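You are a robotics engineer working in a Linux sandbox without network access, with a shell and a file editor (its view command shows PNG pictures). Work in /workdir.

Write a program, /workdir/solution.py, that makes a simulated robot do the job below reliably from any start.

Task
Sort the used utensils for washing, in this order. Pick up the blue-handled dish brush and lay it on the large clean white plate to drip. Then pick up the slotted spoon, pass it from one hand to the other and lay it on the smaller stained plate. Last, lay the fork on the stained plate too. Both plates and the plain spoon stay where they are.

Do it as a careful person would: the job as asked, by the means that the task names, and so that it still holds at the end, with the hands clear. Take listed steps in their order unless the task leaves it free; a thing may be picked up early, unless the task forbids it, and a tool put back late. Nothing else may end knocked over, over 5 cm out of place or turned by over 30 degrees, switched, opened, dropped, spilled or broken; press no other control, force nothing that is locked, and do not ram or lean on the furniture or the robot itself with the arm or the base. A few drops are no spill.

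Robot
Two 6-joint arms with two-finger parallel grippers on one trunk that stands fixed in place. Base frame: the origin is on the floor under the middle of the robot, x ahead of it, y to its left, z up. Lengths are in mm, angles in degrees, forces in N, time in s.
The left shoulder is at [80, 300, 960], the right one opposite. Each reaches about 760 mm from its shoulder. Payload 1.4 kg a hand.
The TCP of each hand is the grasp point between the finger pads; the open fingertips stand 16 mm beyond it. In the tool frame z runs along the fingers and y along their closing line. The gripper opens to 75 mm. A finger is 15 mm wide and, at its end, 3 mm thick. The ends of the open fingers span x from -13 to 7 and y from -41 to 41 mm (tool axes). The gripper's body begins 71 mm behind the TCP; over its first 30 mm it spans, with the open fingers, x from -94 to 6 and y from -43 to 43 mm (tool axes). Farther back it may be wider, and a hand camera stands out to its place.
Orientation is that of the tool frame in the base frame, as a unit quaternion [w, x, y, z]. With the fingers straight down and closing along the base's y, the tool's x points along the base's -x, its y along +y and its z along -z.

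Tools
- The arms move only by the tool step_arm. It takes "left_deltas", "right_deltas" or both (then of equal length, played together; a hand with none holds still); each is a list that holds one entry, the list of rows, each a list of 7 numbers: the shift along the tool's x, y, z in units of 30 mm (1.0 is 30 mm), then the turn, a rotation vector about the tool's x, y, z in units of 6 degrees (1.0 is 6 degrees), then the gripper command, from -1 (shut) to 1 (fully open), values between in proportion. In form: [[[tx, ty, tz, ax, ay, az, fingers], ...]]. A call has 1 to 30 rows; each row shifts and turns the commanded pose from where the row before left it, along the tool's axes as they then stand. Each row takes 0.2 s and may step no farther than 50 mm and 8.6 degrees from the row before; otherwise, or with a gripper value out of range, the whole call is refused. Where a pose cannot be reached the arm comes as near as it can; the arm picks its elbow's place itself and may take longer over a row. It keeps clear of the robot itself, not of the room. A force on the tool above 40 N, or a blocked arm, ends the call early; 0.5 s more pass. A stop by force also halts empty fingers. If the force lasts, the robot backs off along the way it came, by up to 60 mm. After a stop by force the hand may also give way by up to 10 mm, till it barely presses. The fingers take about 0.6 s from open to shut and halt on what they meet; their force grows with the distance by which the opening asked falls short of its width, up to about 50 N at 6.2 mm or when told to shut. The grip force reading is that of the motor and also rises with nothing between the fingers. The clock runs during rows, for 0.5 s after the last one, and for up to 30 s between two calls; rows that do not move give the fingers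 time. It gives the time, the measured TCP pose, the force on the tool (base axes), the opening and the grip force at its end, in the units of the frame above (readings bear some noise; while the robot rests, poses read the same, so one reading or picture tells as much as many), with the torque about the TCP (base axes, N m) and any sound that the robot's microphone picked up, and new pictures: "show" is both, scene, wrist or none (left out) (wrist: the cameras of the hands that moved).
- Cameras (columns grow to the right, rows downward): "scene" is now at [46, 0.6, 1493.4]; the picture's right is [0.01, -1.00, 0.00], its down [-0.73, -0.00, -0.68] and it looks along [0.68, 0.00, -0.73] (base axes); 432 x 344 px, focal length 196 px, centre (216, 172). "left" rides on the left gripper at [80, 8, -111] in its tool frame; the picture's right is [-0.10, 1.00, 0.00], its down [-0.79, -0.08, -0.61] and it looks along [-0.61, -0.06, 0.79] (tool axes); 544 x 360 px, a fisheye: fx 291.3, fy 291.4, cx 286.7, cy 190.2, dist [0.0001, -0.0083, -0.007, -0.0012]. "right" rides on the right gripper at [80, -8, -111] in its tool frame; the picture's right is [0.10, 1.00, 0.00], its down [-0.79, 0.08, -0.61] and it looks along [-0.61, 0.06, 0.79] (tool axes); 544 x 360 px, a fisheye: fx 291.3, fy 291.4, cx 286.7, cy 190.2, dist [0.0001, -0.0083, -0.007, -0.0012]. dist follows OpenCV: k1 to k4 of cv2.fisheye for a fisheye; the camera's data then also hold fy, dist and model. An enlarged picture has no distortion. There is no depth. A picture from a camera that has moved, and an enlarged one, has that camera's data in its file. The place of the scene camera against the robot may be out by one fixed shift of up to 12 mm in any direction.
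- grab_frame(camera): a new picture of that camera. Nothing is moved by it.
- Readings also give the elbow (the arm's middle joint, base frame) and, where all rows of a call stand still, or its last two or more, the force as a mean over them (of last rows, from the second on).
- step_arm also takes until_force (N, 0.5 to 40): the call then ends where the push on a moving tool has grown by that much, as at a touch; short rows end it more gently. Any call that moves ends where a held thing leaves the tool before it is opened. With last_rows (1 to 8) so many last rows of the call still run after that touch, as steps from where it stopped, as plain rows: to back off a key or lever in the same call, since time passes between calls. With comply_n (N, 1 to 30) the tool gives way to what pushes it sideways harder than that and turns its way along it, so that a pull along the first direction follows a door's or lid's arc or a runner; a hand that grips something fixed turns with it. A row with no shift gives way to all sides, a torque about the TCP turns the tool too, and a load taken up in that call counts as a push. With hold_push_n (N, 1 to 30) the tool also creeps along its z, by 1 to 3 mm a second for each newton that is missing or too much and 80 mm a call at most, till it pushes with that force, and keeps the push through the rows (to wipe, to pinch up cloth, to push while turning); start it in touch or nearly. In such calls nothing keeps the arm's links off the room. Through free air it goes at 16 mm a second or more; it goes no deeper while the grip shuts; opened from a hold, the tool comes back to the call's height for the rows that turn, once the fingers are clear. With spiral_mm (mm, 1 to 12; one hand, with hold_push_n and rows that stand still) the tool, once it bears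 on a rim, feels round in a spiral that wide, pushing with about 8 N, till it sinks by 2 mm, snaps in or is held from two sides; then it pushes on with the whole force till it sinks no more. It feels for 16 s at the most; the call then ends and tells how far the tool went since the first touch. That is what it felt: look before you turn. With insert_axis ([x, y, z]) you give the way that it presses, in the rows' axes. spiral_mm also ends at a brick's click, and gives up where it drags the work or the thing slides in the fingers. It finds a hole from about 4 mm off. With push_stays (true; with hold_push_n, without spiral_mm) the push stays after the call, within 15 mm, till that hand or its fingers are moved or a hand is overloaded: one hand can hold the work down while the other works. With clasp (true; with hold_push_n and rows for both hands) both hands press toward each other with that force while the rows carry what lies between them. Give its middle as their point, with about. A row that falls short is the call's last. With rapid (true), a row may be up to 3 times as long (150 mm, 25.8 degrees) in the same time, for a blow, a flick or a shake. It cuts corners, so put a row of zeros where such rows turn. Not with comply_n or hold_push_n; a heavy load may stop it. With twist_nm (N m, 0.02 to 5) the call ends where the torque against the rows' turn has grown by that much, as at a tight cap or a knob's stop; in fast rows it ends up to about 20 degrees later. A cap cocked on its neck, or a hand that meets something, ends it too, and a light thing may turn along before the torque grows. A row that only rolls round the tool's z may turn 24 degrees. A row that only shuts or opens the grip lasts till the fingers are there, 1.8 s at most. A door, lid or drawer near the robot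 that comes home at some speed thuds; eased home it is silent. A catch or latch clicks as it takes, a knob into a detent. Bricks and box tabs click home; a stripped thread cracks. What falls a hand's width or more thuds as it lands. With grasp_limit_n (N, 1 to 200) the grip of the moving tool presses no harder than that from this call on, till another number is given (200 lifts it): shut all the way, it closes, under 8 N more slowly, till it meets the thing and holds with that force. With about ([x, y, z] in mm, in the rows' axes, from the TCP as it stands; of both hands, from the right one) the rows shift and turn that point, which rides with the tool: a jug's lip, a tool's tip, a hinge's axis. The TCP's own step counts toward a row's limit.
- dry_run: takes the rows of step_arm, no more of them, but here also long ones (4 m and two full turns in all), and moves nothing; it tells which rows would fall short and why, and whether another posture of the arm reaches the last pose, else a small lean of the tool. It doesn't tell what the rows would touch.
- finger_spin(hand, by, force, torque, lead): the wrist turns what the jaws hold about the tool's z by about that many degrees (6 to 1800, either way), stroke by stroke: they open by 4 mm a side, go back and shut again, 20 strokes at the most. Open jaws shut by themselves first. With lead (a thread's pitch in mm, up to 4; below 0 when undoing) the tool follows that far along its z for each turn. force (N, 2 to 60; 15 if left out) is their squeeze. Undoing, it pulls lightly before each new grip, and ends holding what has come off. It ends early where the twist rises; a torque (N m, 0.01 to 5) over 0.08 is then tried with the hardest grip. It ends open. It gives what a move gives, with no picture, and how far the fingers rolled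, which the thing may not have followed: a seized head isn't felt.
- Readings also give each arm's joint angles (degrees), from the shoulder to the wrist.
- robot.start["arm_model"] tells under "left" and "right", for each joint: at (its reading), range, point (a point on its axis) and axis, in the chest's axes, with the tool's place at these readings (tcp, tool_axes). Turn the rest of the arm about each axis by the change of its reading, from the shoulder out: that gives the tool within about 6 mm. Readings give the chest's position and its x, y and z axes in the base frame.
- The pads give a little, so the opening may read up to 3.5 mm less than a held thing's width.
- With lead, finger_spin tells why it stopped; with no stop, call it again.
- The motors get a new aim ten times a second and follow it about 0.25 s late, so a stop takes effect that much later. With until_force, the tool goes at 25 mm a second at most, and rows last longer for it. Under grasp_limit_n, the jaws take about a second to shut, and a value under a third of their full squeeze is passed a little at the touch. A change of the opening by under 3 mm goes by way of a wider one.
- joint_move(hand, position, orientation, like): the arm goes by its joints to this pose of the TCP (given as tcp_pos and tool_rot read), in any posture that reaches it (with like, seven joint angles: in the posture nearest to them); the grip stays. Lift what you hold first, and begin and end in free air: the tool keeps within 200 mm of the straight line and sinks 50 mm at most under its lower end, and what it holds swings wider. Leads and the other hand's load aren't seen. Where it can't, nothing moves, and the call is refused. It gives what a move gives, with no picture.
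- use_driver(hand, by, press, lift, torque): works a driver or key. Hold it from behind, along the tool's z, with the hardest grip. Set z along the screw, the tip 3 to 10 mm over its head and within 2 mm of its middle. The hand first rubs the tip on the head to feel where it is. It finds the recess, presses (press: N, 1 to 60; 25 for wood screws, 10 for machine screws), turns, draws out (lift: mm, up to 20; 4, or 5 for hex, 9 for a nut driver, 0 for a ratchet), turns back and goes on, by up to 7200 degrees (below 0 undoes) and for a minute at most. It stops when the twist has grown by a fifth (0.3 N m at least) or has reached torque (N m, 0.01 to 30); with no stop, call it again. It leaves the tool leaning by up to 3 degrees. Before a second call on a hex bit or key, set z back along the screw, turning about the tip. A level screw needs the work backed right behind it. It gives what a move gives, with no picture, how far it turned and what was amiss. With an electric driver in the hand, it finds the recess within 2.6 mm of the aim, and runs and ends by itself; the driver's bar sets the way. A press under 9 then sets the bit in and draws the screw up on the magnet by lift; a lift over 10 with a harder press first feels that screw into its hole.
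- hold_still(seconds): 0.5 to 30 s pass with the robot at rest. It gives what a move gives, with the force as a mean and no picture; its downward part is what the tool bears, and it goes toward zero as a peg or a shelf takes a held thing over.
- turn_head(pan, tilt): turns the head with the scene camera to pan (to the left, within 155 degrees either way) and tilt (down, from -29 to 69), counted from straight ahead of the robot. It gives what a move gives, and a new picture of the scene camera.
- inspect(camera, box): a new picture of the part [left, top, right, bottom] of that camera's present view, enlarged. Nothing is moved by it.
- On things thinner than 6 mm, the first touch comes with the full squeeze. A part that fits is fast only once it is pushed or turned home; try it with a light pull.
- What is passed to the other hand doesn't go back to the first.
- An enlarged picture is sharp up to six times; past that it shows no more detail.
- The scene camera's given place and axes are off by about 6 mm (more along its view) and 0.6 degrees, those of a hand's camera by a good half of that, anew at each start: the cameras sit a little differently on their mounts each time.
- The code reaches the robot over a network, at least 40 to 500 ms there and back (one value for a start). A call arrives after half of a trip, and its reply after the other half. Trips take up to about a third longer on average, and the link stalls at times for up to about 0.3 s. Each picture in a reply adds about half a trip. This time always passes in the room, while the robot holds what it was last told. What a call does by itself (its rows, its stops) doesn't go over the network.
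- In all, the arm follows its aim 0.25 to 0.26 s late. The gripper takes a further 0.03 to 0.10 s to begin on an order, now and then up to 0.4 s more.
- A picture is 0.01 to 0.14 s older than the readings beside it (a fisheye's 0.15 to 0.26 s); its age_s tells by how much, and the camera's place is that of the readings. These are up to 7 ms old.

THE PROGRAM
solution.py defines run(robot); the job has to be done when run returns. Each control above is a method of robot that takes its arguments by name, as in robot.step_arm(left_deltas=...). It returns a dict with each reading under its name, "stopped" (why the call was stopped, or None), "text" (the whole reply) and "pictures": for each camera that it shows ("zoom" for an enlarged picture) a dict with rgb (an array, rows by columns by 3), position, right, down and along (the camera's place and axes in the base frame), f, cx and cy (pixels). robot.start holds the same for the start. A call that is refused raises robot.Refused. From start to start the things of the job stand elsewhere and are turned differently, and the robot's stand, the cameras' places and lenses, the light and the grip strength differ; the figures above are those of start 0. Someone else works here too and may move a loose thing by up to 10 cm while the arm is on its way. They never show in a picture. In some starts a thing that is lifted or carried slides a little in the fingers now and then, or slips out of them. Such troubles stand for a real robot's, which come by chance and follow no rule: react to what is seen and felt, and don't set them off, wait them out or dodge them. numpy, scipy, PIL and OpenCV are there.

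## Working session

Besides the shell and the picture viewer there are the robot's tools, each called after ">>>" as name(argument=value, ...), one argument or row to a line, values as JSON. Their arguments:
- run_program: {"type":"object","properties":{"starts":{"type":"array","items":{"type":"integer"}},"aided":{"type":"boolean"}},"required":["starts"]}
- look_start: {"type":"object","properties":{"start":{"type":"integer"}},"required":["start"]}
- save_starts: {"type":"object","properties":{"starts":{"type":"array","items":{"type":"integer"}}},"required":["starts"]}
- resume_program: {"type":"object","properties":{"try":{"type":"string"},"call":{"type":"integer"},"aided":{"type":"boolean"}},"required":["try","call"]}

Start 0 reads:
time: 0.0
left_tcp_pos: [304.9, 298.2, 1032.8]
left_tool_rot: [-0.001, 0.004, 1.0, -0.002]
left_ft_force: [-0.9, -0.8, -0.5]
left_ft_torque: [0.0, 0.02, 0.03]
left_width: 74.9
left_gripper_force: 0.0
left_joint angles: [0.3, 4.8, 0.0, 87.5, 87.8, 89.8, -0.2]
left_elbow: [102.1, 298.4, 1220.6]
right_tcp_pos: [236.6, -463.0, 1034.8]
right_tool_rot: [-0.001, 0.002, 1.0, -0.005]
right_ft_force: [0.3, 0.4, -0.4]
right_ft_torque: [-0.02, 0.01, 0.02]
right_width: 74.9
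right_gripper_force: 0.1
right_joint angles: [-36.2, 1.3, 0.0, 90.8, 87.6, 90.5, -36.0]
right_elbow: [80.8, -315.1, 1224.2]
chest position: [-0.1, -0.0, 959.8]
chest axes: [[1.0, 0.0, 0.0], [0.0, 1.0, 0.0], [0.0, 0.0, 1.0]]
head pan, tilt: [0.4, 46.9]
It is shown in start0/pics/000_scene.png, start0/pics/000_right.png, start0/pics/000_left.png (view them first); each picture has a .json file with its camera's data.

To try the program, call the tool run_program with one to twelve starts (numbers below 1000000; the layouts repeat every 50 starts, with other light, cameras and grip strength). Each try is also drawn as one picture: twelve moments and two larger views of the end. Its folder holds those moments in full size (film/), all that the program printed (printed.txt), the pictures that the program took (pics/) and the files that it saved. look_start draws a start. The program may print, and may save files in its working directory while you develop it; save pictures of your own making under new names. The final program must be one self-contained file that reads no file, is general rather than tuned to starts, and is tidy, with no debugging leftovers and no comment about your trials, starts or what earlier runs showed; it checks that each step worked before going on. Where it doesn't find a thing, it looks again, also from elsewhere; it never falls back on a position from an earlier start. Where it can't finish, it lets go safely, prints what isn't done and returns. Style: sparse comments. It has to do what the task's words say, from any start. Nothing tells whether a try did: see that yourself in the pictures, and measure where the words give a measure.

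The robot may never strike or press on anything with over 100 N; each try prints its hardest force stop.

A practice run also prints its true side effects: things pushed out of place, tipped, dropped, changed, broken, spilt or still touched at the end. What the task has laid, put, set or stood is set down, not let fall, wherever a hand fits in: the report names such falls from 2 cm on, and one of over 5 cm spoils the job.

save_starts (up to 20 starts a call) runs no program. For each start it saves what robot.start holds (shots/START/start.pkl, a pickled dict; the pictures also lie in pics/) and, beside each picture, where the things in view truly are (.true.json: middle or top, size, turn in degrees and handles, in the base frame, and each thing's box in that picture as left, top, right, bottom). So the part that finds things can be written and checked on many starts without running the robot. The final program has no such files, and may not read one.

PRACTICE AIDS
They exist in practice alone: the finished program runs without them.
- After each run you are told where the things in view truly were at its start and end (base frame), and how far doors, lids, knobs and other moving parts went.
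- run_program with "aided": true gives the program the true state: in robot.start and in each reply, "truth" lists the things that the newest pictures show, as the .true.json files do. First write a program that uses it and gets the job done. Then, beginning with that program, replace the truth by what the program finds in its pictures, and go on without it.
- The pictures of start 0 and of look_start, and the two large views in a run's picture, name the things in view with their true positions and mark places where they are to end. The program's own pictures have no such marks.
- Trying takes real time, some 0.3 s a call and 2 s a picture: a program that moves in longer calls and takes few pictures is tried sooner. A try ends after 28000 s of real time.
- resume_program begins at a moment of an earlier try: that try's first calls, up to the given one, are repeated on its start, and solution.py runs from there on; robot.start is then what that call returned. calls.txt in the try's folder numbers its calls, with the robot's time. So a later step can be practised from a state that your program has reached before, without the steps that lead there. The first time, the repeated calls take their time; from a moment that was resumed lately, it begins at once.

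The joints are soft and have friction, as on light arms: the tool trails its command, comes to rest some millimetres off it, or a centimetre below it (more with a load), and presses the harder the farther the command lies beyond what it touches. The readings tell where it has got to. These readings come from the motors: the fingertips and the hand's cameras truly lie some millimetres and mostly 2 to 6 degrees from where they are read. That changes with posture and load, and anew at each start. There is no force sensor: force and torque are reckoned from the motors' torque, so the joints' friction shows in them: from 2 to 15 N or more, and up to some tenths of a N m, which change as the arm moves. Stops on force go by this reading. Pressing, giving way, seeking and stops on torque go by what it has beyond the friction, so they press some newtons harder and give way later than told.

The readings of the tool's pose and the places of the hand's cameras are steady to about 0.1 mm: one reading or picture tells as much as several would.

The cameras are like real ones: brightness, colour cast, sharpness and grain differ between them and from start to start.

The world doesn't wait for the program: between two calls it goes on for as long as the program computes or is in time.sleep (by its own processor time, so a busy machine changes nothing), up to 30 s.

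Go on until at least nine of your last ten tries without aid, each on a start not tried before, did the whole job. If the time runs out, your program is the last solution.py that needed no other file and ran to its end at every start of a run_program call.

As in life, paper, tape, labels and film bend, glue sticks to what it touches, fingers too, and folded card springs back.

```bash
cd /workdir; ls -laR . | head -50; cat start0/pics/*.json; nproc; free -g; python3 -c "import sys,cv2,numpy,scipy;print(sys.version,cv2.__version__,numpy.__version__,scipy.__version__)"; pip list 2>/dev/null
```

```text
.:
total 16
drwxr-xr-x  4 agent agent 4096 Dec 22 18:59 .
drwxr-xr-x 22 root  root  4096 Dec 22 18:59 ..
drwxr-xr-x  2 agent agent 4096 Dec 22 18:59 pics
drwxr-xr-x  3 agent agent 4096 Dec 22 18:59 start0

./pics:
total 8
drwxr-xr-x 2 agent agent 4096 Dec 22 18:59 .
drwxr-xr-x 4 agent agent 4096 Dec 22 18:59 ..

./start0:
total 12
drwxr-xr-x 3 agent agent 4096 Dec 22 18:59 .
drwxr-xr-x 4 agent agent 4096 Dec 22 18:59 ..
drwxr-xr-x 2 agent agent 4096 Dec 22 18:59 pics

./start0/pics:
total 740
drwxr-xr-x 2 agent agent   4096 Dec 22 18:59 .
drwxr-xr-x 3 agent agent   4096 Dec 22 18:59 ..
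-rw-r--r-- 1 agent agent    275 Jan  1  1970 000_left.json
-rw-r--r-- 1 agent agent 259892 Jan  1  1970 000_left.png
-rw-r--r-- 1 agent agent    275 Jan  1  1970 000_right.json
-rw-r--r-- 1 agent agent 238390 Jan  1  1970 000_right.png
-rw-r--r-- 1 agent agent    190 Jan  1  1970 000_scene.json
-rw-r--r-- 1 agent agent 229709 Jan  1  1970 000_scene.png
{"position": [225.3, 305.6, 1143.7], "right": [0.1057, 0.9944, -0.0038], "down": [0.7863, -0.0812, 0.6125], "along": [0.6087, -0.0677, -0.7905], "f": 291.3, "cx": 286.7, "cy": 190.2, "fy": 291.4, "dist": [0.0001, -0.0083, -0.007, -0.0012], "model": "fisheye", "age_s": 0.197}{"position": [156.6, -469.5, 1145.9], "right": [-0.0932, 0.9956, -0.0097], "down": [0.7875, 0.0796, 0.6112], "along": [0.6092, 0.0493, -0.7915], "f": 291.3, "cx": 286.7, "cy": 190.2, "fy": 291.4, "dist": [0.0001, -0.0083, -0.007, -0.0012], "model": "fisheye", "age_s": 0.175}{"position": [46.0, 0.6, 1493.4], "right": [0.0066, -1.0, 0.0], "down": [-0.7296, -0.0048, -0.6838], "along": [0.6838, 0.0045, -0.7296], "f": 196.4, "cx": 216.0, "cy": 172.0, "age_s": 0.049}2
               total        used        free      shared  buff/cache   available
Mem:               3           0           3           0           0           3
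Swap:              0           0           0
3.13.15 (main, Aug  5 2026, 12:25:43) [GCC 15.3.0] 4.12.0 2.3.5 1.16.1
```

View /workdir/start0/pics/000_scene.png

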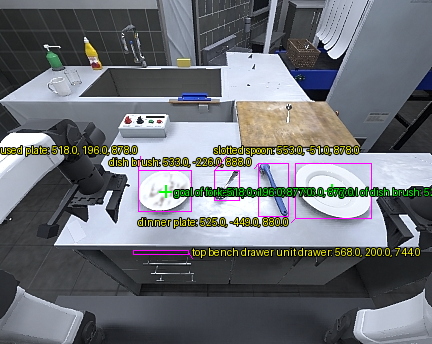

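View /workdir/start0/pics/000_right.png

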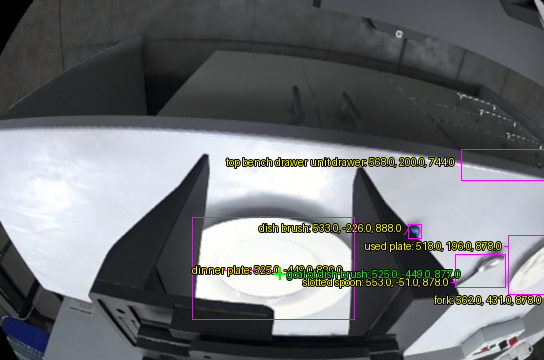

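View /workdir/start0/pics/000_left.png

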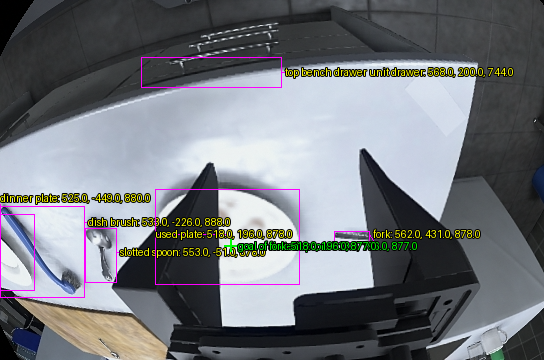

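>>> save_starts(
  starts=[0,1,2,3,4,5,6,7,8,9,10,11,12,13,14,15,16,17,18,19],
)

```text
shots/0: start.pkl, pics/000_scene.true.json, pics/000_right.true.json, pics/000_left.true.json
shots/1: start.pkl, pics/000_scene.true.json, pics/000_right.true.json, pics/000_left.true.json
shots/2: start.pkl, pics/000_scene.true.json, pics/000_right.true.json, pics/000_left.true.json
shots/3: start.pkl, pics/000_scene.true.json, pics/000_right.true.json, pics/000_left.true.json
shots/4: start.pkl, pics/000_scene.true.json, pics/000_right.true.json, pics/000_left.true.json
shots/5: start.pkl, pics/000_scene.true.json, pics/000_right.true.json, pics/000_left.true.json
shots/6: start.pkl, pics/000_scene.true.json, pics/000_right.true.json, pics/000_left.true.json
shots/7: start.pkl, pics/000_scene.true.json, pics/000_right.true.json, pics/000_left.true.json
shots/8: start.pkl, pics/000_scene.true.json, pics/000_right.true.json, pics/000_left.true.json
shots/9: start.pkl, pics/000_scene.true.json, pics/000_right.true.json, pics/000_left.true.json
shots/10: start.pkl, pics/000_scene.true.json, pics/000_right.true.json, pics/000_left.true.json
shots/11: start.pkl, pics/000_scene.true.json, pics/000_right.true.json, pics/000_left.true.json
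shots/12: start.pkl, pics/000_scene.true.json, pics/000_right.true.json, pics/000_left.true.json
shots/13: start.pkl, pics/000_scene.true.json, pics/000_right.true.json, pics/000_left.true.json
shots/14: start.pkl, pics/000_scene.true.json, pics/000_right.true.json, pics/000_left.true.json
shots/15: start.pkl, pics/000_scene.true.json, pics/000_right.true.json, pics/000_left.true.json
shots/16: start.pkl, pics/000_scene.true.json, pics/000_right.true.json, pics/000_left.true.json
shots/17: start.pkl, pics/000_scene.true.json, pics/000_right.true.json, pics/000_left.true.json
shots/18: start.pkl, pics/000_scene.true.json, pics/000_right.true.json, pics/000_left.true.json
shots/19: start.pkl, pics/000_scene.true.json, pics/000_right.true.json, pics/000_left.true.json
```

>>> look_start(
  start=1,
)

```text
time: 0.0
left_tcp_pos: [303.0, 301.6, 1033.0]
left_tool_rot: [-0.006, 0.001, 1.0, 0.002]
left_ft_force: [0.0, -0.3, -0.2]
left_ft_torque: [0.01, 0.0, -0.03]
left_width: 74.8
left_gripper_force: 0.0
left_joint angles: [-0.2, 4.9, 0.0, 87.5, 88.3, 90.2, -0.3]
left_elbow: [105.5, 299.1, 1222.5]
right_tcp_pos: [236.8, -463.4, 1034.7]
right_tool_rot: [0.0, 0.003, 1.0, -0.006]
right_ft_force: [0.8, -0.2, -0.1]
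right_ft_torque: [0.01, 0.01, 0.0]
right_width: 75.1
right_gripper_force: 0.0
right_joint angles: [-36.2, 1.3, 0.0, 90.8, 87.5, 90.6, -35.9]
right_elbow: [80.2, -315.2, 1222.6]
chest position: [0.0, -0.0, 960.0]
chest axes: [[1.0, 0.0, 0.0], [0.0, 1.0, 0.0], [0.0, 0.0, 1.0]]
head pan, tilt: [-3.5, 52.1]
pictures: runs/002_start1/pics/000_scene.png, runs/002_start1/pics/000_right.png, runs/002_start1/pics/000_left.png
```

>>> save_starts(
  starts=[20,21,22,23,24,25,26,27,28,29,30,31,32,33,34,35,36,37,38,39],
)

```text
shots/20: start.pkl, pics/000_scene.true.json, pics/000_right.true.json, pics/000_left.true.json
shots/21: start.pkl, pics/000_scene.true.json, pics/000_right.true.json, pics/000_left.true.json
shots/22: start.pkl, pics/000_scene.true.json, pics/000_right.true.json, pics/000_left.true.json
shots/23: start.pkl, pics/000_scene.true.json, pics/000_right.true.json, pics/000_left.true.json
shots/24: start.pkl, pics/000_scene.true.json, pics/000_right.true.json, pics/000_left.true.json
shots/25: start.pkl, pics/000_scene.true.json, pics/000_right.true.json, pics/000_left.true.json
shots/26: start.pkl, pics/000_scene.true.json, pics/000_right.true.json, pics/000_left.true.json
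shots/27: start.pkl, pics/000_scene.true.json, pics/000_right.true.json, pics/000_left.true.json
shots/28: start.pkl, pics/000_scene.true.json, pics/000_right.true.json, pics/000_left.true.json
shots/29: start.pkl, pics/000_scene.true.json, pics/000_right.true.json, pics/000_left.true.json
shots/30: start.pkl, pics/000_scene.true.json, pics/000_right.true.json, pics/000_left.true.json
shots/31: start.pkl, pics/000_scene.true.json, pics/000_right.true.json, pics/000_left.true.json
shots/32: start.pkl, pics/000_scene.true.json, pics/000_right.true.json, pics/000_left.true.json
shots/33: start.pkl, pics/000_scene.true.json, pics/000_right.true.json, pics/000_left.true.json
shots/34: start.pkl, pics/000_scene.true.json, pics/000_right.true.json, pics/000_left.true.json
shots/35: start.pkl, pics/000_scene.true.json, pics/000_right.true.json, pics/000_left.true.json
shots/36: start.pkl, pics/000_scene.true.json, pics/000_right.true.json, pics/000_left.true.json
shots/37: start.pkl, pics/000_scene.true.json, pics/000_right.true.json, pics/000_left.true.json
shots/38: start.pkl, pics/000_scene.true.json, pics/000_right.true.json, pics/000_left.true.json
shots/39: start.pkl, pics/000_scene.true.json, pics/000_right.true.json, pics/000_left.true.json
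```

```bash
cd /workdir; cat shots/0/pics/000_scene.true.json; echo; cat shots/0/pics/000_left.true.json; echo; ls shots/0 shots/0/pics; python3 -c "
import pickle
s=pickle.load(open('shots/0/start.pkl','rb'))
for k,v in s.items():
    if k=='pictures':
        for c,p in v.items(): print(c,{a:(b.shape if a=='rgb' else b) for a,b in p.items()})
    else: print(k,repr(v))
"
```

```text
{"time_s": 0.0, "things": [{"name": "dish brush", "centre": [533.0, -226.0, 888.0], "size": [250.0, 50.0, 39.0], "yaw": 11.0, "tilt": 0, "foot_top_z": [868.0, 907.0], "handles": [[469.0, -239.0, 881.0]], "box": [258, 163, 288, 216]}, {"name": "dinner plate", "centre": [525.0, -449.0, 880.0], "size": [270.0, 266.0, 25.0], "yaw": -10.0, "tilt": 0, "foot_top_z": [868.0, 893.0], "box": [295, 163, 371, 218]}, {"name": "slotted spoon", "centre": [553.0, -51.0, 878.0], "size": [188.0, 48.0, 20.0], "yaw": 151.0, "tilt": 0, "foot_top_z": [867.0, 889.0], "box": [214, 170, 239, 200]}, {"name": "used plate", "centre": [518.0, 196.0, 878.0], "size": [200.0, 197.0, 20.0], "yaw": -2.0, "tilt": 0, "foot_top_z": [868.0, 888.0], "box": [138, 170, 191, 211]}, {"name": "fork", "centre": [562.0, 431.0, 878.0], "size": [171.0, 23.0, 20.0], "yaw": 78.0, "tilt": 0, "foot_top_z": [868.0, 888.0]}, {"name": "top bench drawer unit drawer", "centre": [568.0, 200.0, 744.0], "handles": [[322.0, 200.0, 761.0]], "moves": "slides", "axis": [-1.0, 0.0, 0.0], "now": 0.0, "shut_open": [0.0, 475.0], "box": [133, 250, 188, 254]}]}
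{"time_s": 0.0, "things": [{"name": "dish brush", "centre": [533.0, -226.0, 888.0], "size": [250.0, 50.0, 39.0], "yaw": 11.0, "tilt": 0, "foot_top_z": [868.0, 907.0], "handles": [[469.0, -239.0, 881.0]], "box": [0, 206, 84, 297]}, {"name": "dinner plate", "centre": [525.0, -449.0, 880.0], "size": [270.0, 266.0, 25.0], "yaw": -10.0, "tilt": 0, "foot_top_z": [868.0, 893.0], "box": [-33, 214, 34, 290]}, {"name": "slotted spoon", "centre": [553.0, -51.0, 878.0], "size": [188.0, 48.0, 20.0], "yaw": 151.0, "tilt": 0, "foot_top_z": [867.0, 889.0], "box": [85, 228, 116, 282]}, {"name": "used plate", "centre": [518.0, 196.0, 878.0], "size": [200.0, 197.0, 20.0], "yaw": -2.0, "tilt": 0, "foot_top_z": [868.0, 888.0], "box": [155, 189, 299, 284]}, {"name": "fork", "centre": [562.0, 431.0, 878.0], "size": [171.0, 23.0, 20.0], "yaw": 78.0, "tilt": 0, "foot_top_z": [868.0, 888.0], "box": [334, 231, 369, 242]}, {"name": "top bench drawer unit drawer", "centre": [568.0, 200.0, 744.0], "handles": [[322.0, 200.0, 761.0]], "moves": "slides", "axis": [-1.0, 0.0, 0.0], "now": 0.0, "shut_open": [0.0, 475.0], "box": [141, 57, 281, 87]}]}
shots/0:
pics
start.pkl

shots/0/pics:
000_left.json
000_left.png
000_left.true.json
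000_right.json
000_right.png
000_right.true.json
000_scene.json
000_scene.png
000_scene.true.json
stopped None
text 'time: 0.0\nleft_tcp_pos: [304.9, 298.2, 1032.8]\nleft_tool_rot: [-0.001, 0.004, 1.0, -0.002]\nleft_ft_force: [-0.9, -0.8, -0.5]\nleft_ft_torque: [0.0, 0.02, 0.03]\nleft_width: 74.9\nleft_gripper_force: 0.0\nleft_joint angles: [0.3, 4.8, 0.0, 87.5, 87.8, 89.8, -0.2]\nleft_elbow: [102.1, 298.4, 1220.6]\nright_tcp_pos: [236.6, -463.0, 1034.8]\nright_tool_rot: [-0.001, 0.002, 1.0, -0.005]\nright_ft_force: [0.3, 0.4, -0.4]\nright_ft_torque: [-0.02, 0.01, 0.02]\nright_width: 74.9\nright_gripper_force: 0.1\nright_joint angles: [-36.2, 1.3, 0.0, 90.8, 87.6, 90.5, -36.0]\nright_elbow: [80.8, -315.1, 1224.2]\nchest position: [-0.1, -0.0, 959.8]\nchest axes: [[1.0, 0.0, 0.0], [0.0, 1.0, 0.0], [0.0, 0.0, 1.0]]\nhead pan, tilt: [0.4, 46.9]'
time 0.0
left_tcp_pos [304.9, 298.2, 1032.8]
left_tool_rot [-0.001, 0.004, 1.0, -0.002]
left_ft_force [-0.9, -0.8, -0.5]
left_ft_torque [0.0, 0.02, 0.03]
left_width 74.9
left_gripper_force 0.0
left_joint angles [0.3, 4.8, 0.0, 87.5, 87.8, 89.8, -0.2]
left_elbow [102.1, 298.4, 1220.6]
right_tcp_pos [236.6, -463.0, 1034.8]
right_tool_rot [-0.001, 0.002, 1.0, -0.005]
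right_ft_force [0.3, 0.4, -0.4]
right_ft_torque [-0.02, 0.01, 0.02]
right_width 74.9
right_gripper_force 0.1
right_joint angles [-36.2, 1.3, 0.0, 90.8, 87.6, 90.5, -36.0]
right_elbow [80.8, -315.1, 1224.2]
chest position [-0.1, -0.0, 959.8]
chest axes [[1.0, 0.0, 0.0], [0.0, 1.0, 0.0], [0.0, 0.0, 1.0]]
head pan, tilt [0.4, 46.9]
scene {'position': array([4.6000e+01, 6.0000e-01, 1.4934e+03]), 'right': array([ 0.0066, -1.    ,  0.    ]), 'down': array([-0.7296, -0.0048, -0.6838]), 'along': array([ 0.6838,  0.0045, -0.7296]), 'f': 196.4, 'cx': 216.0, 'cy': 172.0, 'age_s': 0.049, 'rgb': (344, 432, 3)}
right {'position': array([ 156.6, -469.5, 1145.9]), 'right': array([-0.0932,  0.9956, -0.0097]), 'down': array([0.7875, 0.0796, 0.6112]), 'along': array([ 0.6092,  0.0493, -0.7915]), 'f': 291.3, 'cx': 286.7, 'cy': 190.2, 'fy': 291.4, 'dist': array([ 0.0001, -0.0083, -0.007 , -0.0012]), 'model': 'fisheye', 'age_s': 0.175, 'rgb': (360, 544, 3)}
left {'position': array([ 225.3,  305.6, 1143.7]), 'right': array([ 0.1057,  0.9944, -0.0038]), 'down': array([ 0.7863, -0.0812,  0.6125]), 'along': array([ 0.6087, -0.0677, -0.7905]), 'f': 291.3, 'cx': 286.7, 'cy': 190.2, 'fy': 291.4, 'dist': array([ 0.0001, -0.0083, -0.007 , -0.0012]), 'model': 'fisheye', 'age_s': 0.197, 'rgb': (360, 544, 3)}
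arm_model {'left': {'at': [0.28, 4.79, 0.0, 87.52, 87.77, 89.76, -0.18], 'range': [[-148.0, 173.0], [-88.0, 118.0], [0.0, 0.0], [2.0, 175.0], [-88.0, 88.0], [2.0, 178.0], [-118.0, 118.0]], 'point': [[60.0, 300.0, -40.9], [80.0, 299.9, 0.0], [80.0, 299.9, 0.0], [102.0, 299.8, 263.1], [349.3, 298.6, 313.2], [388.6, 298.4, 239.1], [349.1, 298.4, 203.9]], 'axis': [[0.0, 0.0, -1.0], [0.0049, 1.0, 0.0], [0.0, 0.0, 0.0], [0.0049, 1.0, 0.0], [0.0049, 1.0, 0.0], [1.0, -0.0049, -0.0014], [0.0015, 0.0041, 1.0]], 'slides': [False, False, False, False, False, False, False], 'tcp': [304.9, 298.3, 72.9], 'tool_axes': [[-1.0, 0.0081, 0.0014], [0.0081, 1.0, -0.0041], [-0.0015, -0.0041, -1.0]]}, 'right': {'at': [-36.21, 1.35, 0.0, 90.75, 87.64, 90.53, -35.99], 'range': [[-148.0, 173.0], [-88.0, 118.0], [0.0, 0.0], [2.0, 175.0], [-88.0, 88.0], [2.0, 178.0], [-118.0, 118.0]], 'point': [[60.0, -300.0, -40.9], [76.2, -311.8, 0.0], [76.2, -311.8, 0.0], [81.2, -315.5, 263.9], [280.5, -461.4, 314.9], [312.6, -484.9, 241.1], [280.7, -462.0, 205.6]], 'axis': [[0.0, 0.0, 1.0], [0.5907, 0.8069, 0.0], [0.0, 0.0, 0.0], [0.5907, 0.8069, 0.0], [0.5907, 0.8069, 0.0], [-0.8069, 0.5907, -0.0045], [-0.0019, -0.0102, -0.9999]], 'slides': [False, False, False, False, False, False, False], 'tcp': [236.5, -463.1, 74.7], 'tool_axes': [[-1.0, 0.0037, 0.0018], [0.0037, 0.9999, -0.0102], [-0.0019, -0.0102, -0.9999]]}}
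```

```bash
cd /workdir; mkdir -p dev; cat > dev/tab.py <<'E'
import json,pickle,numpy as np,cv2,sys
ims=[]
for s in range(40):
    d={}
    for c in ['scene','left','right']:
        for t in json.load(open(f'shots/{s}/pics/000_{c}.true.json'))['things']:
            d[t['name']]=t
    st=pickle.load(open(f'shots/{s}/start.pkl','rb'))
    print(s,' | '.join(f"{n[:8]} {[int(x) for x in t['centre']]} {t.get('yaw')} {[int(x) for x in t.get('size',[])]}" for n,t in sorted(d.items()) if 'drawer' not in n), st['head pan, tilt'])
    ims.append(st['pictures']['scene']['rgb'])
for k in range(0,40,12):
    g=ims[k:k+12]
    while len(g)<12:g.append(g[0]*0)
    cv2.imwrite(f'dev/m{k}.png',np.vstack([np.hstack(g[i*4:i*4+4]) for i in range(3)])[...,::-1])
E
python3 dev/tab.py
```

```text
0 dinner p [525, -449, 880] -10.0 [270, 266, 25] | dish bru [533, -226, 888] 11.0 [250, 50, 39] | fork [562, 431, 878] 78.0 [171, 23, 20] | slotted  [553, -51, 878] 151.0 [188, 48, 20] | used pla [518, 196, 878] -2.0 [200, 197, 20] [0.4, 46.9]
1 dinner p [555, -356, 880] -17.0 [270, 266, 25] | dish bru [616, -130, 888] 0.0 [250, 50, 39] | fork [523, 461, 878] 134.0 [171, 23, 20] | slotted  [636, -40, 878] 0.0 [188, 48, 20] | used pla [487, 211, 878] 79.0 [200, 197, 20] [-3.5, 52.1]
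2 dinner p [563, -374, 880] -48.0 [270, 266, 25] | dish bru [626, -130, 888] 0.0 [250, 50, 39] | fork [507, 354, 878] -179.0 [171, 23, 20] | slotted  [574, 27, 878] 167.0 [188, 48, 20] | used pla [540, 199, 878] 83.0 [200, 197, 20] [-10.2, 44.3]
3 dinner p [508, -385, 880] 96.0 [270, 266, 25] | dish bru [616, -160, 888] 4.0 [250, 50, 39] | fork [505, 319, 878] -14.0 [171, 23, 20] | left ben [469, -233, 491] None [] | slotted  [648, -38, 878] -4.0 [188, 48, 20] | used pla [631, 148, 878] -81.0 [200, 197, 20] [-10.4, 54.7]
4 dinner p [497, -442, 880] -15.0 [270, 266, 25] | dish bru [449, -180, 887] 0.0 [250, 50, 39] | fork [522, 323, 878] -21.0 [171, 23, 20] | left ben [419, -283, 491] None [] | slotted  [449, -73, 878] -29.0 [188, 48, 20] | used pla [489, 142, 878] -15.0 [200, 197, 20] [-1.5, 61.3]
5 dinner p [540, -392, 880] -31.0 [270, 266, 25] | dish bru [623, -130, 888] 0.0 [250, 50, 39] | fork [549, 472, 878] -36.0 [171, 23, 20] | slotted  [643, -40, 878] 0.0 [188, 48, 20] | used pla [551, 153, 878] 165.0 [200, 197, 20] [-6.2, 49.7]
6 dinner p [519, -359, 880] -152.0 [270, 266, 25] | dish bru [632, -130, 888] 0.0 [250, 50, 39] | fork [512, 411, 878] 131.0 [171, 23, 20] | slotted  [652, -40, 878] 0.0 [188, 48, 20] | used pla [543, 171, 878] -63.0 [200, 197, 20] [-3.9, 45.1]
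7 dinner p [500, -379, 880] 13.0 [270, 266, 25] | dish bru [484, -131, 888] -176.0 [250, 50, 39] | fork [409, 454, 878] 94.0 [171, 23, 20] | slotted  [483, -58, 878] 1.0 [188, 48, 20] | used pla [523, 118, 878] -10.0 [200, 197, 20] [-1.8, 50.7]
8 dinner p [609, -429, 880] 141.0 [270, 266, 25] | dish bru [584, -167, 888] 171.0 [250, 50, 39] | fork [496, 327, 878] -61.0 [171, 23, 20] | left ben [469, -333, 491] None [] | slotted  [606, -57, 878] 166.0 [188, 48, 20] | used pla [538, 131, 878] 93.0 [200, 197, 20] [6.9, 59.1]
9 dinner p [520, -378, 880] -147.0 [270, 266, 25] | dish bru [623, -130, 888] 0.0 [250, 50, 39] | fork [483, 388, 878] -104.0 [171, 23, 20] | slotted  [643, -40, 878] 0.0 [188, 48, 20] | used pla [559, 131, 878] -2.0 [200, 197, 20] [-7.7, 51.4]
10 dinner p [430, -381, 880] -72.0 [270, 266, 25] | dish bru [466, -152, 888] -6.0 [250, 50, 39] | fork [499, 412, 878] 179.0 [171, 23, 20] | slotted  [419, -40, 878] 0.0 [188, 48, 20] | used pla [429, 124, 878] -72.0 [200, 197, 20] [-9.0, 54.8]
11 dinner p [456, -409, 880] -175.0 [270, 266, 25] | dish bru [432, -186, 888] -4.0 [250, 50, 39] | fork [438, 383, 878] -7.0 [171, 23, 20] | slotted  [384, -48, 878] 15.0 [188, 48, 20] | used pla [491, 154, 878] 170.0 [200, 197, 20] [-10.5, 46.4]
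12 dinner p [560, -353, 880] 21.0 [270, 266, 25] | dish bru [572, -116, 888] -176.0 [250, 50, 39] | fork [475, 354, 878] 3.0 [171, 23, 20] | left ben [469, -233, 491] None [] | slotted  [557, -40, 878] 0.0 [188, 48, 20] | used pla [552, 147, 878] 144.0 [200, 197, 20] [-8.5, 57.8]
13 dinner p [493, -402, 880] 99.0 [270, 266, 25] | dish bru [637, -161, 888] -156.0 [250, 50, 39] | fork [512, 394, 878] -59.0 [171, 23, 20] | left ben [419, -283, 491] None [] | slotted  [526, 3, 878] -3.0 [188, 48, 20] | used pla [478, 173, 878] 75.0 [200, 197, 20] [-6.1, 49.3]
14 dinner p [563, -362, 880] 47.0 [270, 266, 25] | dish bru [550, -126, 888] 0.0 [250, 50, 39] | fork [422, 419, 878] 20.0 [171, 23, 20] | left ben [419, -283, 491] None [] | slotted  [468, -17, 878] -18.0 [188, 48, 20] | used pla [467, 167, 878] -12.0 [200, 197, 20] [-3.1, 58.2]
15 dinner p [471, -434, 880] 145.0 [270, 266, 25] | dish bru [502, -128, 888] 1.0 [250, 50, 39] | fork [443, 459, 878] 12.0 [171, 23, 20] | slotted  [496, -39, 878] -178.0 [188, 48, 20] | used pla [509, 200, 878] 2.0 [200, 197, 20] [-8.4, 47.1]
16 dinner p [493, -342, 880] -82.0 [270, 266, 25] | dish bru [488, -128, 888] 178.0 [250, 50, 39] | fork [581, 362, 878] -25.0 [171, 23, 20] | left ben [419, -183, 491] None [] | right be [419, -467, 491] None [] | slotted  [570, -54, 878] 0.0 [188, 48, 20] | used pla [448, 143, 878] -128.0 [200, 197, 20] [-9.9, 49.6]
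17 dinner p [444, -293, 880] -99.0 [270, 266, 25] | dish bru [445, -85, 888] 178.0 [250, 50, 39] | fork [440, 430, 878] -59.0 [171, 23, 20] | slotted  [427, 35, 878] -17.0 [188, 48, 20] | used pla [500, 213, 878] -90.0 [200, 197, 20] [-0.2, 56.3]
18 dinner p [591, -347, 880] 46.0 [270, 266, 25] | dish bru [582, -80, 888] 0.0 [250, 50, 39] | fork [440, 440, 878] -24.0 [171, 23, 20] | left ben [419, -183, 491] None [] | right be [419, -467, 491] None [] | slotted  [623, 32, 878] -167.0 [188, 48, 20] | used pla [590, 215, 878] 91.0 [200, 197, 20] [-2.3, 54.8]
19 dinner p [527, -284, 880] -173.0 [270, 266, 25] | dish bru [576, -80, 888] 0.0 [250, 50, 39] | fork [512, 490, 878] 62.0 [171, 23, 20] | slotted  [538, 4, 878] 5.0 [188, 48, 20] | used pla [497, 243, 878] 105.0 [200, 197, 20] [5.5, 60.8]
20 dinner p [601, -403, 880] 103.0 [270, 266, 25] | dish bru [533, -97, 888] -169.0 [250, 50, 39] | fork [496, 405, 878] 16.0 [171, 23, 20] | left ben [419, -183, 491] None [] | right be [419, -467, 491] None [] | slotted  [516, 42, 878] 11.0 [188, 48, 20] | used pla [592, 231, 878] -16.0 [200, 197, 20] [-0.3, 47.3]
21 dinner p [537, -373, 880] -74.0 [270, 266, 25] | dish bru [526, -128, 888] 10.0 [250, 50, 39] | fork [410, 441, 878] 151.0 [171, 23, 20] | slotted  [492, -35, 878] -178.0 [188, 48, 20] | used pla [459, 169, 878] -65.0 [200, 197, 20] [-1.5, 53.7]
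22 dinner p [512, -443, 880] -146.0 [270, 266, 25] | dish bru [532, -180, 888] 0.0 [250, 50, 39] | fork [411, 355, 878] 42.0 [171, 23, 20] | slotted  [552, -90, 878] 0.0 [188, 48, 20] | used pla [436, 102, 878] -73.0 [200, 197, 20] [-1.6, 60.0]
23 dinner p [501, -278, 880] 87.0 [270, 266, 25] | dish bru [610, -80, 888] 0.0 [250, 50, 39] | fork [482, 455, 878] 4.0 [171, 23, 20] | slotted  [630, 10, 878] 0.0 [188, 48, 20] | used pla [537, 167, 878] -172.0 [200, 197, 20] [1.9, 42.6]
24 dinner p [428, -313, 880] -29.0 [270, 266, 25] | dish bru [456, -80, 888] 0.0 [250, 50, 39] | fork [484, 479, 878] 140.0 [171, 23, 20] | slotted  [514, -11, 878] 176.0 [188, 48, 20] | used pla [478, 261, 878] -119.0 [200, 197, 20] [-1.5, 50.3]
25 dinner p [587, -354, 880] -1.0 [270, 266, 25] | dish bru [597, -33, 888] -4.0 [250, 50, 39] | fork [437, 440, 878] -78.0 [171, 23, 20] | right be [469, -417, 491] None [] | slotted  [477, 112, 878] -26.0 [188, 48, 20] | used pla [645, 299, 878] 94.0 [200, 197, 20] [0.5, 57.8]
26 dinner p [586, -425, 880] -76.0 [270, 266, 25] | dish bru [538, -172, 888] -172.0 [250, 50, 39] | fork [439, 437, 878] -175.0 [171, 23, 20] | left ben [419, -183, 491] None [] | right be [419, -467, 491] None [] | slotted  [570, -35, 878] -147.0 [188, 48, 20] | used pla [523, 175, 878] -171.0 [200, 197, 20] [5.3, 54.6]
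27 dinner p [565, -307, 880] 166.0 [270, 266, 25] | dish bru [600, -96, 888] -179.0 [250, 50, 39] | fork [442, 414, 878] 116.0 [171, 23, 20] | left ben [419, -183, 491] None [] | right be [419, -467, 491] None [] | slotted  [609, 14, 878] 162.0 [188, 48, 20] | used pla [511, 206, 878] -172.0 [200, 197, 20] [1.7, 61.2]
28 dinner p [418, -347, 880] 101.0 [270, 266, 25] | dish bru [427, -117, 888] 11.0 [250, 50, 39] | fork [436, 431, 878] -106.0 [171, 23, 20] | slotted  [455, 56, 878] -170.0 [188, 48, 20] | used pla [381, 221, 878] -177.0 [200, 197, 20] [-3.4, 63.6]
29 dinner p [538, -373, 880] 66.0 [270, 266, 25] | dish bru [633, -130, 888] 0.0 [250, 50, 39] | fork [540, 325, 878] 19.0 [171, 23, 20] | slotted  [653, -40, 878] 0.0 [188, 48, 20] | used pla [633, 170, 878] -90.0 [200, 197, 20] [-8.5, 54.4]
30 dinner p [559, -399, 880] 146.0 [270, 266, 25] | dish bru [623, -130, 888] 0.0 [250, 50, 39] | fork [556, 407, 878] -117.0 [171, 23, 20] | slotted  [643, -40, 878] 0.0 [188, 48, 20] | used pla [525, 162, 878] 45.0 [200, 197, 20] [-4.9, 45.2]
31 dinner p [470, -472, 880] -170.0 [270, 266, 25] | dish bru [574, -211, 888] 155.0 [250, 50, 39] | fork [471, 430, 878] 24.0 [171, 23, 20] | slotted  [528, -89, 878] 178.0 [188, 48, 20] | used pla [446, 117, 878] -2.0 [200, 197, 20] [-0.5, 59.4]
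32 dinner p [511, -356, 880] -112.0 [270, 266, 25] | dish bru [636, -130, 888] 0.0 [250, 50, 39] | fork [587, 423, 878] 84.0 [171, 23, 20] | left ben [419, -233, 491] None [] | slotted  [656, -40, 878] 0.0 [188, 48, 20] | used pla [590, 125, 878] 89.0 [200, 197, 20] [-4.7, 58.4]
33 dinner p [498, -417, 880] 141.0 [270, 266, 25] | dish bru [515, -103, 888] 172.0 [250, 50, 39] | fork [464, 442, 878] 82.0 [171, 23, 20] | slotted  [544, -8, 878] -175.0 [188, 48, 20] | used pla [456, 192, 878] 23.0 [200, 197, 20] [-7.7, 58.8]
34 dinner p [505, -414, 880] -22.0 [270, 266, 25] | dish bru [500, -175, 888] 0.0 [250, 50, 39] | fork [535, 321, 878] 161.0 [171, 23, 20] | slotted  [504, -94, 878] 7.0 [188, 48, 20] | used pla [410, 93, 878] 147.0 [200, 197, 20] [-9.2, 50.7]
35 dinner p [545, -361, 880] -101.0 [270, 266, 25] | dish bru [627, -130, 888] 0.0 [250, 50, 39] | fork [563, 432, 878] 87.0 [171, 23, 20] | slotted  [647, -40, 878] 0.0 [188, 48, 20] | used pla [546, 183, 878] -86.0 [200, 197, 20] [-4.0, 53.2]
36 dinner p [511, -395, 880] -111.0 [270, 266, 25] | dish bru [573, -147, 888] 177.0 [250, 50, 39] | fork [476, 450, 878] -122.0 [171, 23, 20] | left ben [419, -183, 491] None [] | right be [419, -467, 491] None [] | slotted  [631, -36, 878] -168.0 [188, 48, 20] | used pla [567, 153, 878] 27.0 [200, 197, 20] [-1.9, 49.4]
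37 dinner p [513, -385, 880] 58.0 [270, 266, 25] | dish bru [622, -130, 888] 0.0 [250, 50, 39] | fork [511, 431, 878] 92.0 [171, 23, 20] | slotted  [642, -40, 878] 0.0 [188, 48, 20] | used pla [536, 144, 878] 124.0 [200, 197, 20] [-6.8, 55.3]
38 dinner p [513, -339, 880] -78.0 [270, 266, 25] | dish bru [555, -95, 888] 158.0 [250, 50, 39] | fork [442, 456, 878] -135.0 [171, 23, 20] | slotted  [528, 52, 878] 6.0 [188, 48, 20] | used pla [555, 242, 878] 85.0 [200, 197, 20] [2.6, 61.9]
39 dinner p [584, -467, 880] 10.0 [270, 266, 25] | dish bru [511, -228, 888] 168.0 [250, 50, 39] | fork [501, 372, 878] -178.0 [171, 23, 20] | left ben [469, -233, 491] None [] | slotted  [618, -91, 878] -1.0 [188, 48, 20] | used pla [622, 107, 878] -180.0 [200, 197, 20] [-3.4, 53.1]
```

View /workdir/dev/m0.png

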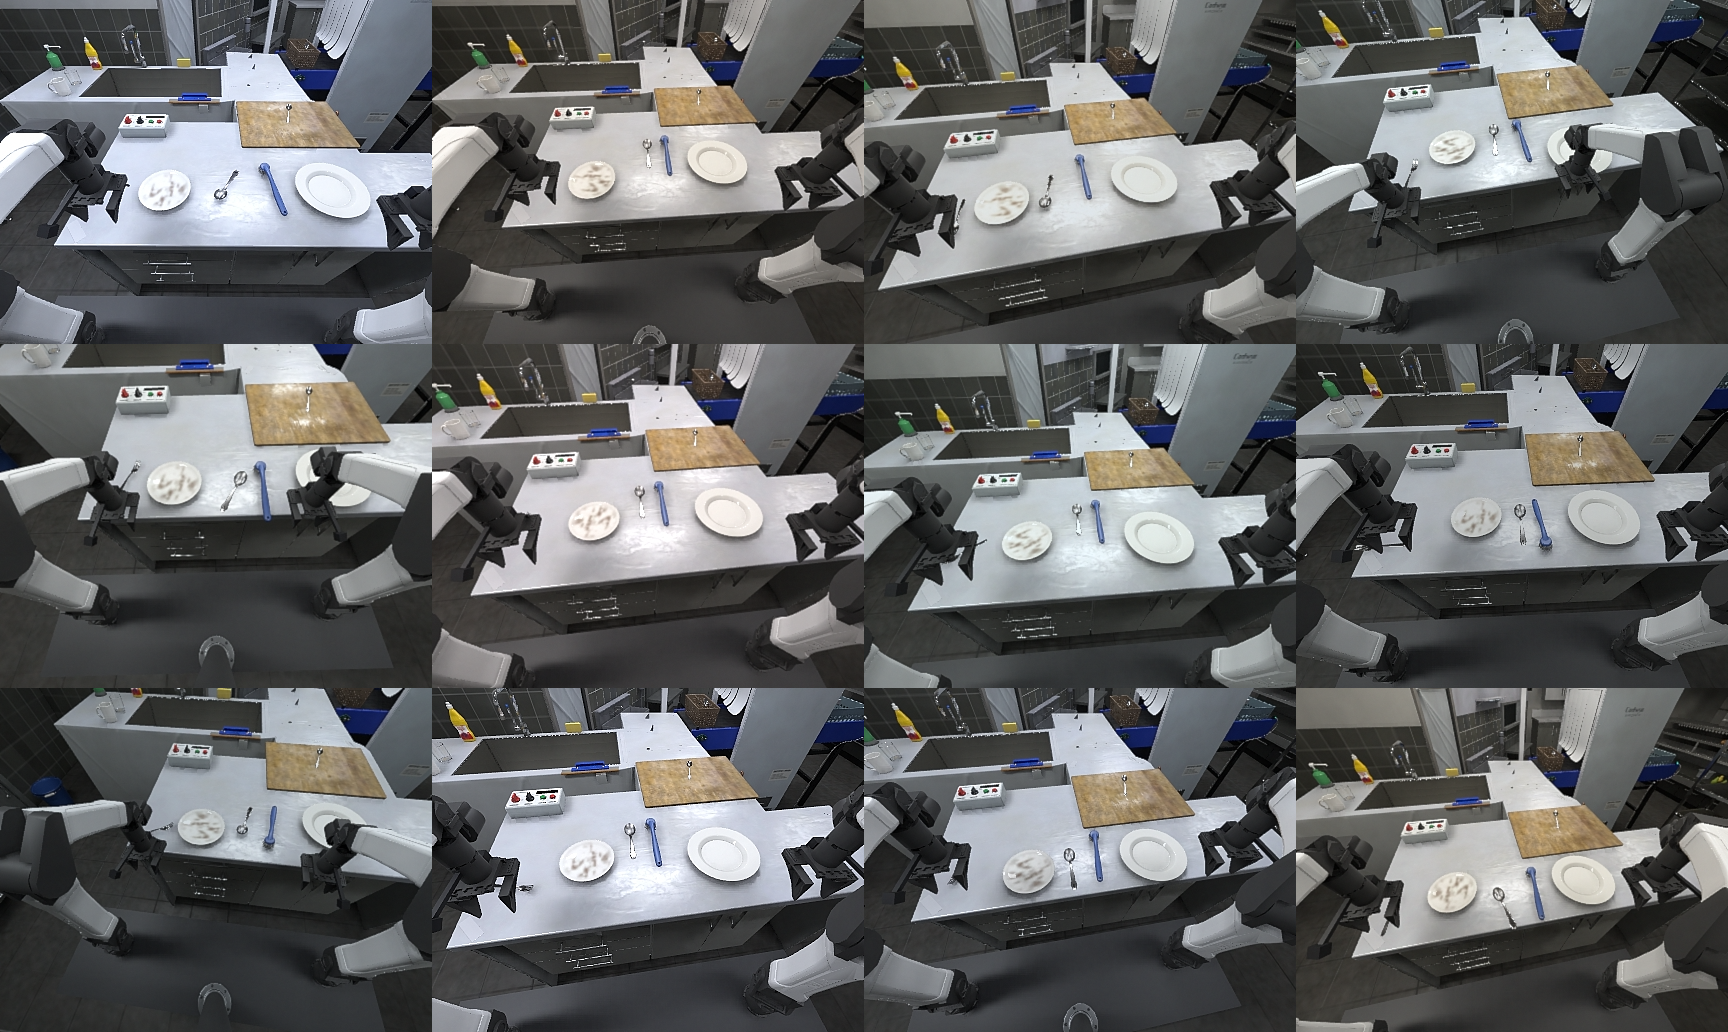

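```bash
cd /workdir; cat > solution.py <<'E'
import numpy as np, cv2, pickle
from scipy.spatial.transform import Rotation as Rot

def pose(r,h):
    q=r[h+'_tool_rot']
    return np.array(r[h+'_tcp_pos']),Rot.from_quat([q[1],q[2],q[3],q[0]]).as_matrix()

def run(robot):
    r=robot.start
    print([m for m in dir(robot) if not m.startswith('_')])
    z=[0,0,0,0,0,0,1]
    def show(r,t):
        print('---',t); print(r['text'])
    r=robot.step_arm(left_deltas=[[z]*2]); show(r,'zero')
    print([k for k in r])
    r=robot.step_arm(left_deltas=[[z]*2]); print(pose(r,'left')[0])
    for i in range(3):
        r=robot.step_arm(left_deltas=[[[-1,0,0,0,0,0,1]]*2]); print(r['time'],r['left_tcp_pos'],r['left_tool_rot'],r['left_ft_force'])
    for i in range(4):
        r=robot.step_arm(left_deltas=[[z]*2]); print('z',r['time'],r['left_tcp_pos'],r['left_tool_rot'],r['left_ft_force'])
    for i in range(8):
        r=robot.step_arm(left_deltas=[[[0,0,1/30,0,0,0,1]]]); print('d1',r['time'],r['left_tcp_pos'],r['left_tool_rot'],r['left_ft_force'])
    for i in range(8):
        r=robot.step_arm(left_deltas=[[[0,0,-1/30,0,0,0,1]]]); print('u1',r['time'],r['left_tcp_pos'],r['left_tool_rot'],r['left_ft_force'])
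    for i in range(8):
        r=robot.step_arm(left_deltas=[[[0,1/30,0,0,0,0,1]]]); print('y1',r['time'],r['left_tcp_pos'],r['left_tool_rot'],r['left_ft_force'])
    r=robot.step_arm(left_deltas=[[[0,1,0,0,0,0,1]]*4],show='both'); show(r,'left')
    r=robot.inspect(camera='left',box=[200,120,380,240]); show(r,'insp')
    print({k:(v.shape if k=='rgb' else v) for k,v in r['pictures']['zoom'].items()})
    r=robot.inspect(camera='scene',box=[200,150,300,230]); show(r,'insp')
    print({k:(v.shape if k=='rgb' else v) for k,v in r['pictures']['zoom'].items()})
    r=robot.inspect(camera='scene',box=[125,155,205,220])
    r=robot.inspect(camera='scene',box=[110,110,390,280])
    r=robot.dry_run(left_deltas=[[[-10,0,0,0,0,0,1]]]); show(r,'dry')
    print([k for k in r])
    r=robot.turn_head(pan=30,tilt=50); show(r,'head')
    r=robot.step_arm(left_deltas=[[[0,0,0,0,0,0,-1]]],show='wrist'); show(r,'shut')
    print(r.get('truth'))
E
```

```text
(no output)
```

>>> run_program(
  starts=[0],
  aided=true,
)

```text
start 0: the program ran to its end; ended at 49 s after 41 calls; force stops 0; side effects: none; picture: runs/004_start0/film.png
truly, at the start (base frame, mm): dish brush middle [533.0, -226.0, 888.0], turned 11.0 degrees; dinner plate middle [525.0, -449.0, 880.0], turned -10.0 degrees; slotted spoon middle [553.0, -51.0, 878.0], turned 151.0 degrees; used plate middle [518.0, 196.0, 878.0], turned -2.0 degrees; fork middle [562.0, 431.0, 878.0], turned 78.0 degrees; top bench drawer unit drawer middle [568.0, 200.0, 744.0], slid to 0.0 (shut 0.0, open 475.0)
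truly, at the end (base frame, mm): dish brush middle [533.0, -226.0, 888.0], turned 11.0 degrees; dinner plate middle [525.0, -449.0, 880.0], turned -10.0 degrees; slotted spoon middle [553.0, -51.0, 878.0], turned 151.0 degrees; used plate middle [518.0, 196.0, 878.0], turned -2.0 degrees; fork middle [562.0, 431.0, 878.0], turned 78.0 degrees; top bench drawer unit drawer middle [568.0, 200.0, 744.0], slid to 0.0 (shut 0.0, open 475.0)
truly, parts that move: top bench drawer unit drawer slides from 0 (shut) to 475 (open) mm: 0 at the start, 0 to 0 on the way, 0 at the end
4.0, 397.2, 1024.9]
left_tool_rot: [0.009, 0.003, 1.0, 0.002]
left_ft_force: [-4.4, -1.5, -2.4]
left_ft_torque: [0.03, 0.0, 0.05]
left_width: 74.9
left_gripper_force: 0.0
left_joint angles: [-16.1, 17.9, 0.0, 73.3, 87.8, 89.9, -16.4]
left_elbow: [157.4, 328.9, 1209.6]
right_tcp_pos: [236.6, -463.1, 1034.8]
right_tool_rot: [-0.001, 0.002, 1.0, -0.005]
right_ft_force: [-0.4, 0.0, -0.8]
right_ft_torque: [0.0, 0.03, -0.02]
right_width: 74.9
right_gripper_force: 0.1
right_joint angles: [-36.2, 1.4, 0.0, 90.7, 87.6, 90.5, -36.0]
right_elbow: [80.8, -315.1, 1224.2]
chest position: [-0.1, -0.0, 959.8]
chest axes: [[1.0, 0.0, 0.0], [0.0, 1.0, 0.0], [0.0, 0.0, 1.0]]
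head pan, tilt: [30.1, 50.1]
--- shut
time: 48.2
left_tcp_pos: [354.2, 396.9, 1024.8]
left_tool_rot: [0.01, 0.004, 1.0, 0.0]
left_ft_force: [-1.9, -0.1, -1.1]
left_mean force: [-2.01, -0.79, -1.42]
left_ft_torque: [-0.02, 0.02, 0.0]
left_width: 0.3
left_gripper_force: 38.2
left_joint angles: [-16.1, 17.9, 0.0, 73.3, 87.7, 89.7, -16.5]
left_elbow: [157.4, 328.9, 1209.6]
right_tcp_pos: [236.6, -463.1, 1034.8]
right_tool_rot: [-0.001, 0.002, 1.0, -0.005]
right_ft_force: [0.7, -0.5, 0.4]
right_mean force: [0.09, 0.29, 0.1]
right_ft_torque: [-0.04, 0.03, 0.01]
right_width: 74.9
right_gripper_force: 0.0
right_joint angles: [-36.2, 1.4, 0.0, 90.7, 87.6, 90.5, -36.0]
right_elbow: [80.8, -315.1, 1224.2]
left joints allow a turn about the tool's z of: [100.0, -140.0]
chest position: [-0.1, -0.0, 959.8]
chest axes: [[1.0, 0.0, 0.0], [0.0, 1.0, 0.0], [0.0, 0.0, 1.0]]
head pan, tilt: [30.1, 50.1]
[{'name': 'dish brush', 'centre': [533.0, -226.0, 888.0], 'size': [250.0, 50.0, 39.0], 'yaw': 11.0, 'tilt': 0, 'foot_top_z': [868.0, 907.0], 'handles': [[469.0, -239.0, 881.0]]}, {'name': 'dinner plate', 'centre': [525.0, -449.0, 880.0], 'size': [270.0, 266.0, 25.0], 'yaw': -10.0, 'tilt': 0, 'foot_top_z': [868.0, 893.0]}, {'name': 'slotted spoon', 'centre': [553.0, -51.0, 878.0], 'size': [188.0, 48.0, 20.0], 'yaw': 151.0, 'tilt': 0, 'foot_top_z': [867.0, 889.0]}, {'name': 'used plate', 'centre': [518.0, 196.0, 878.0], 'size': [200.0, 197.0, 20.0], 'yaw': -2.0, 'tilt': 0, 'foot_top_z': [868.0, 888.0]}, {'name': 'fork', 'centre': [562.0, 431.0, 878.0], 'size': [171.0, 23.0, 20.0], 'yaw': 78.0, 'tilt': 0, 'foot_top_z': [868.0, 888.0]}, {'name': 'top bench drawer unit drawer', 'centre': [568.0, 200.0, 744.0], 'handles': [[322.0, 200.0, 761.0]], 'moves': 'slides', 'axis': [-1.0, 0.0, 0.0], 'now':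 0.0, 'shut_open': [0.0, 475.0]}]
```

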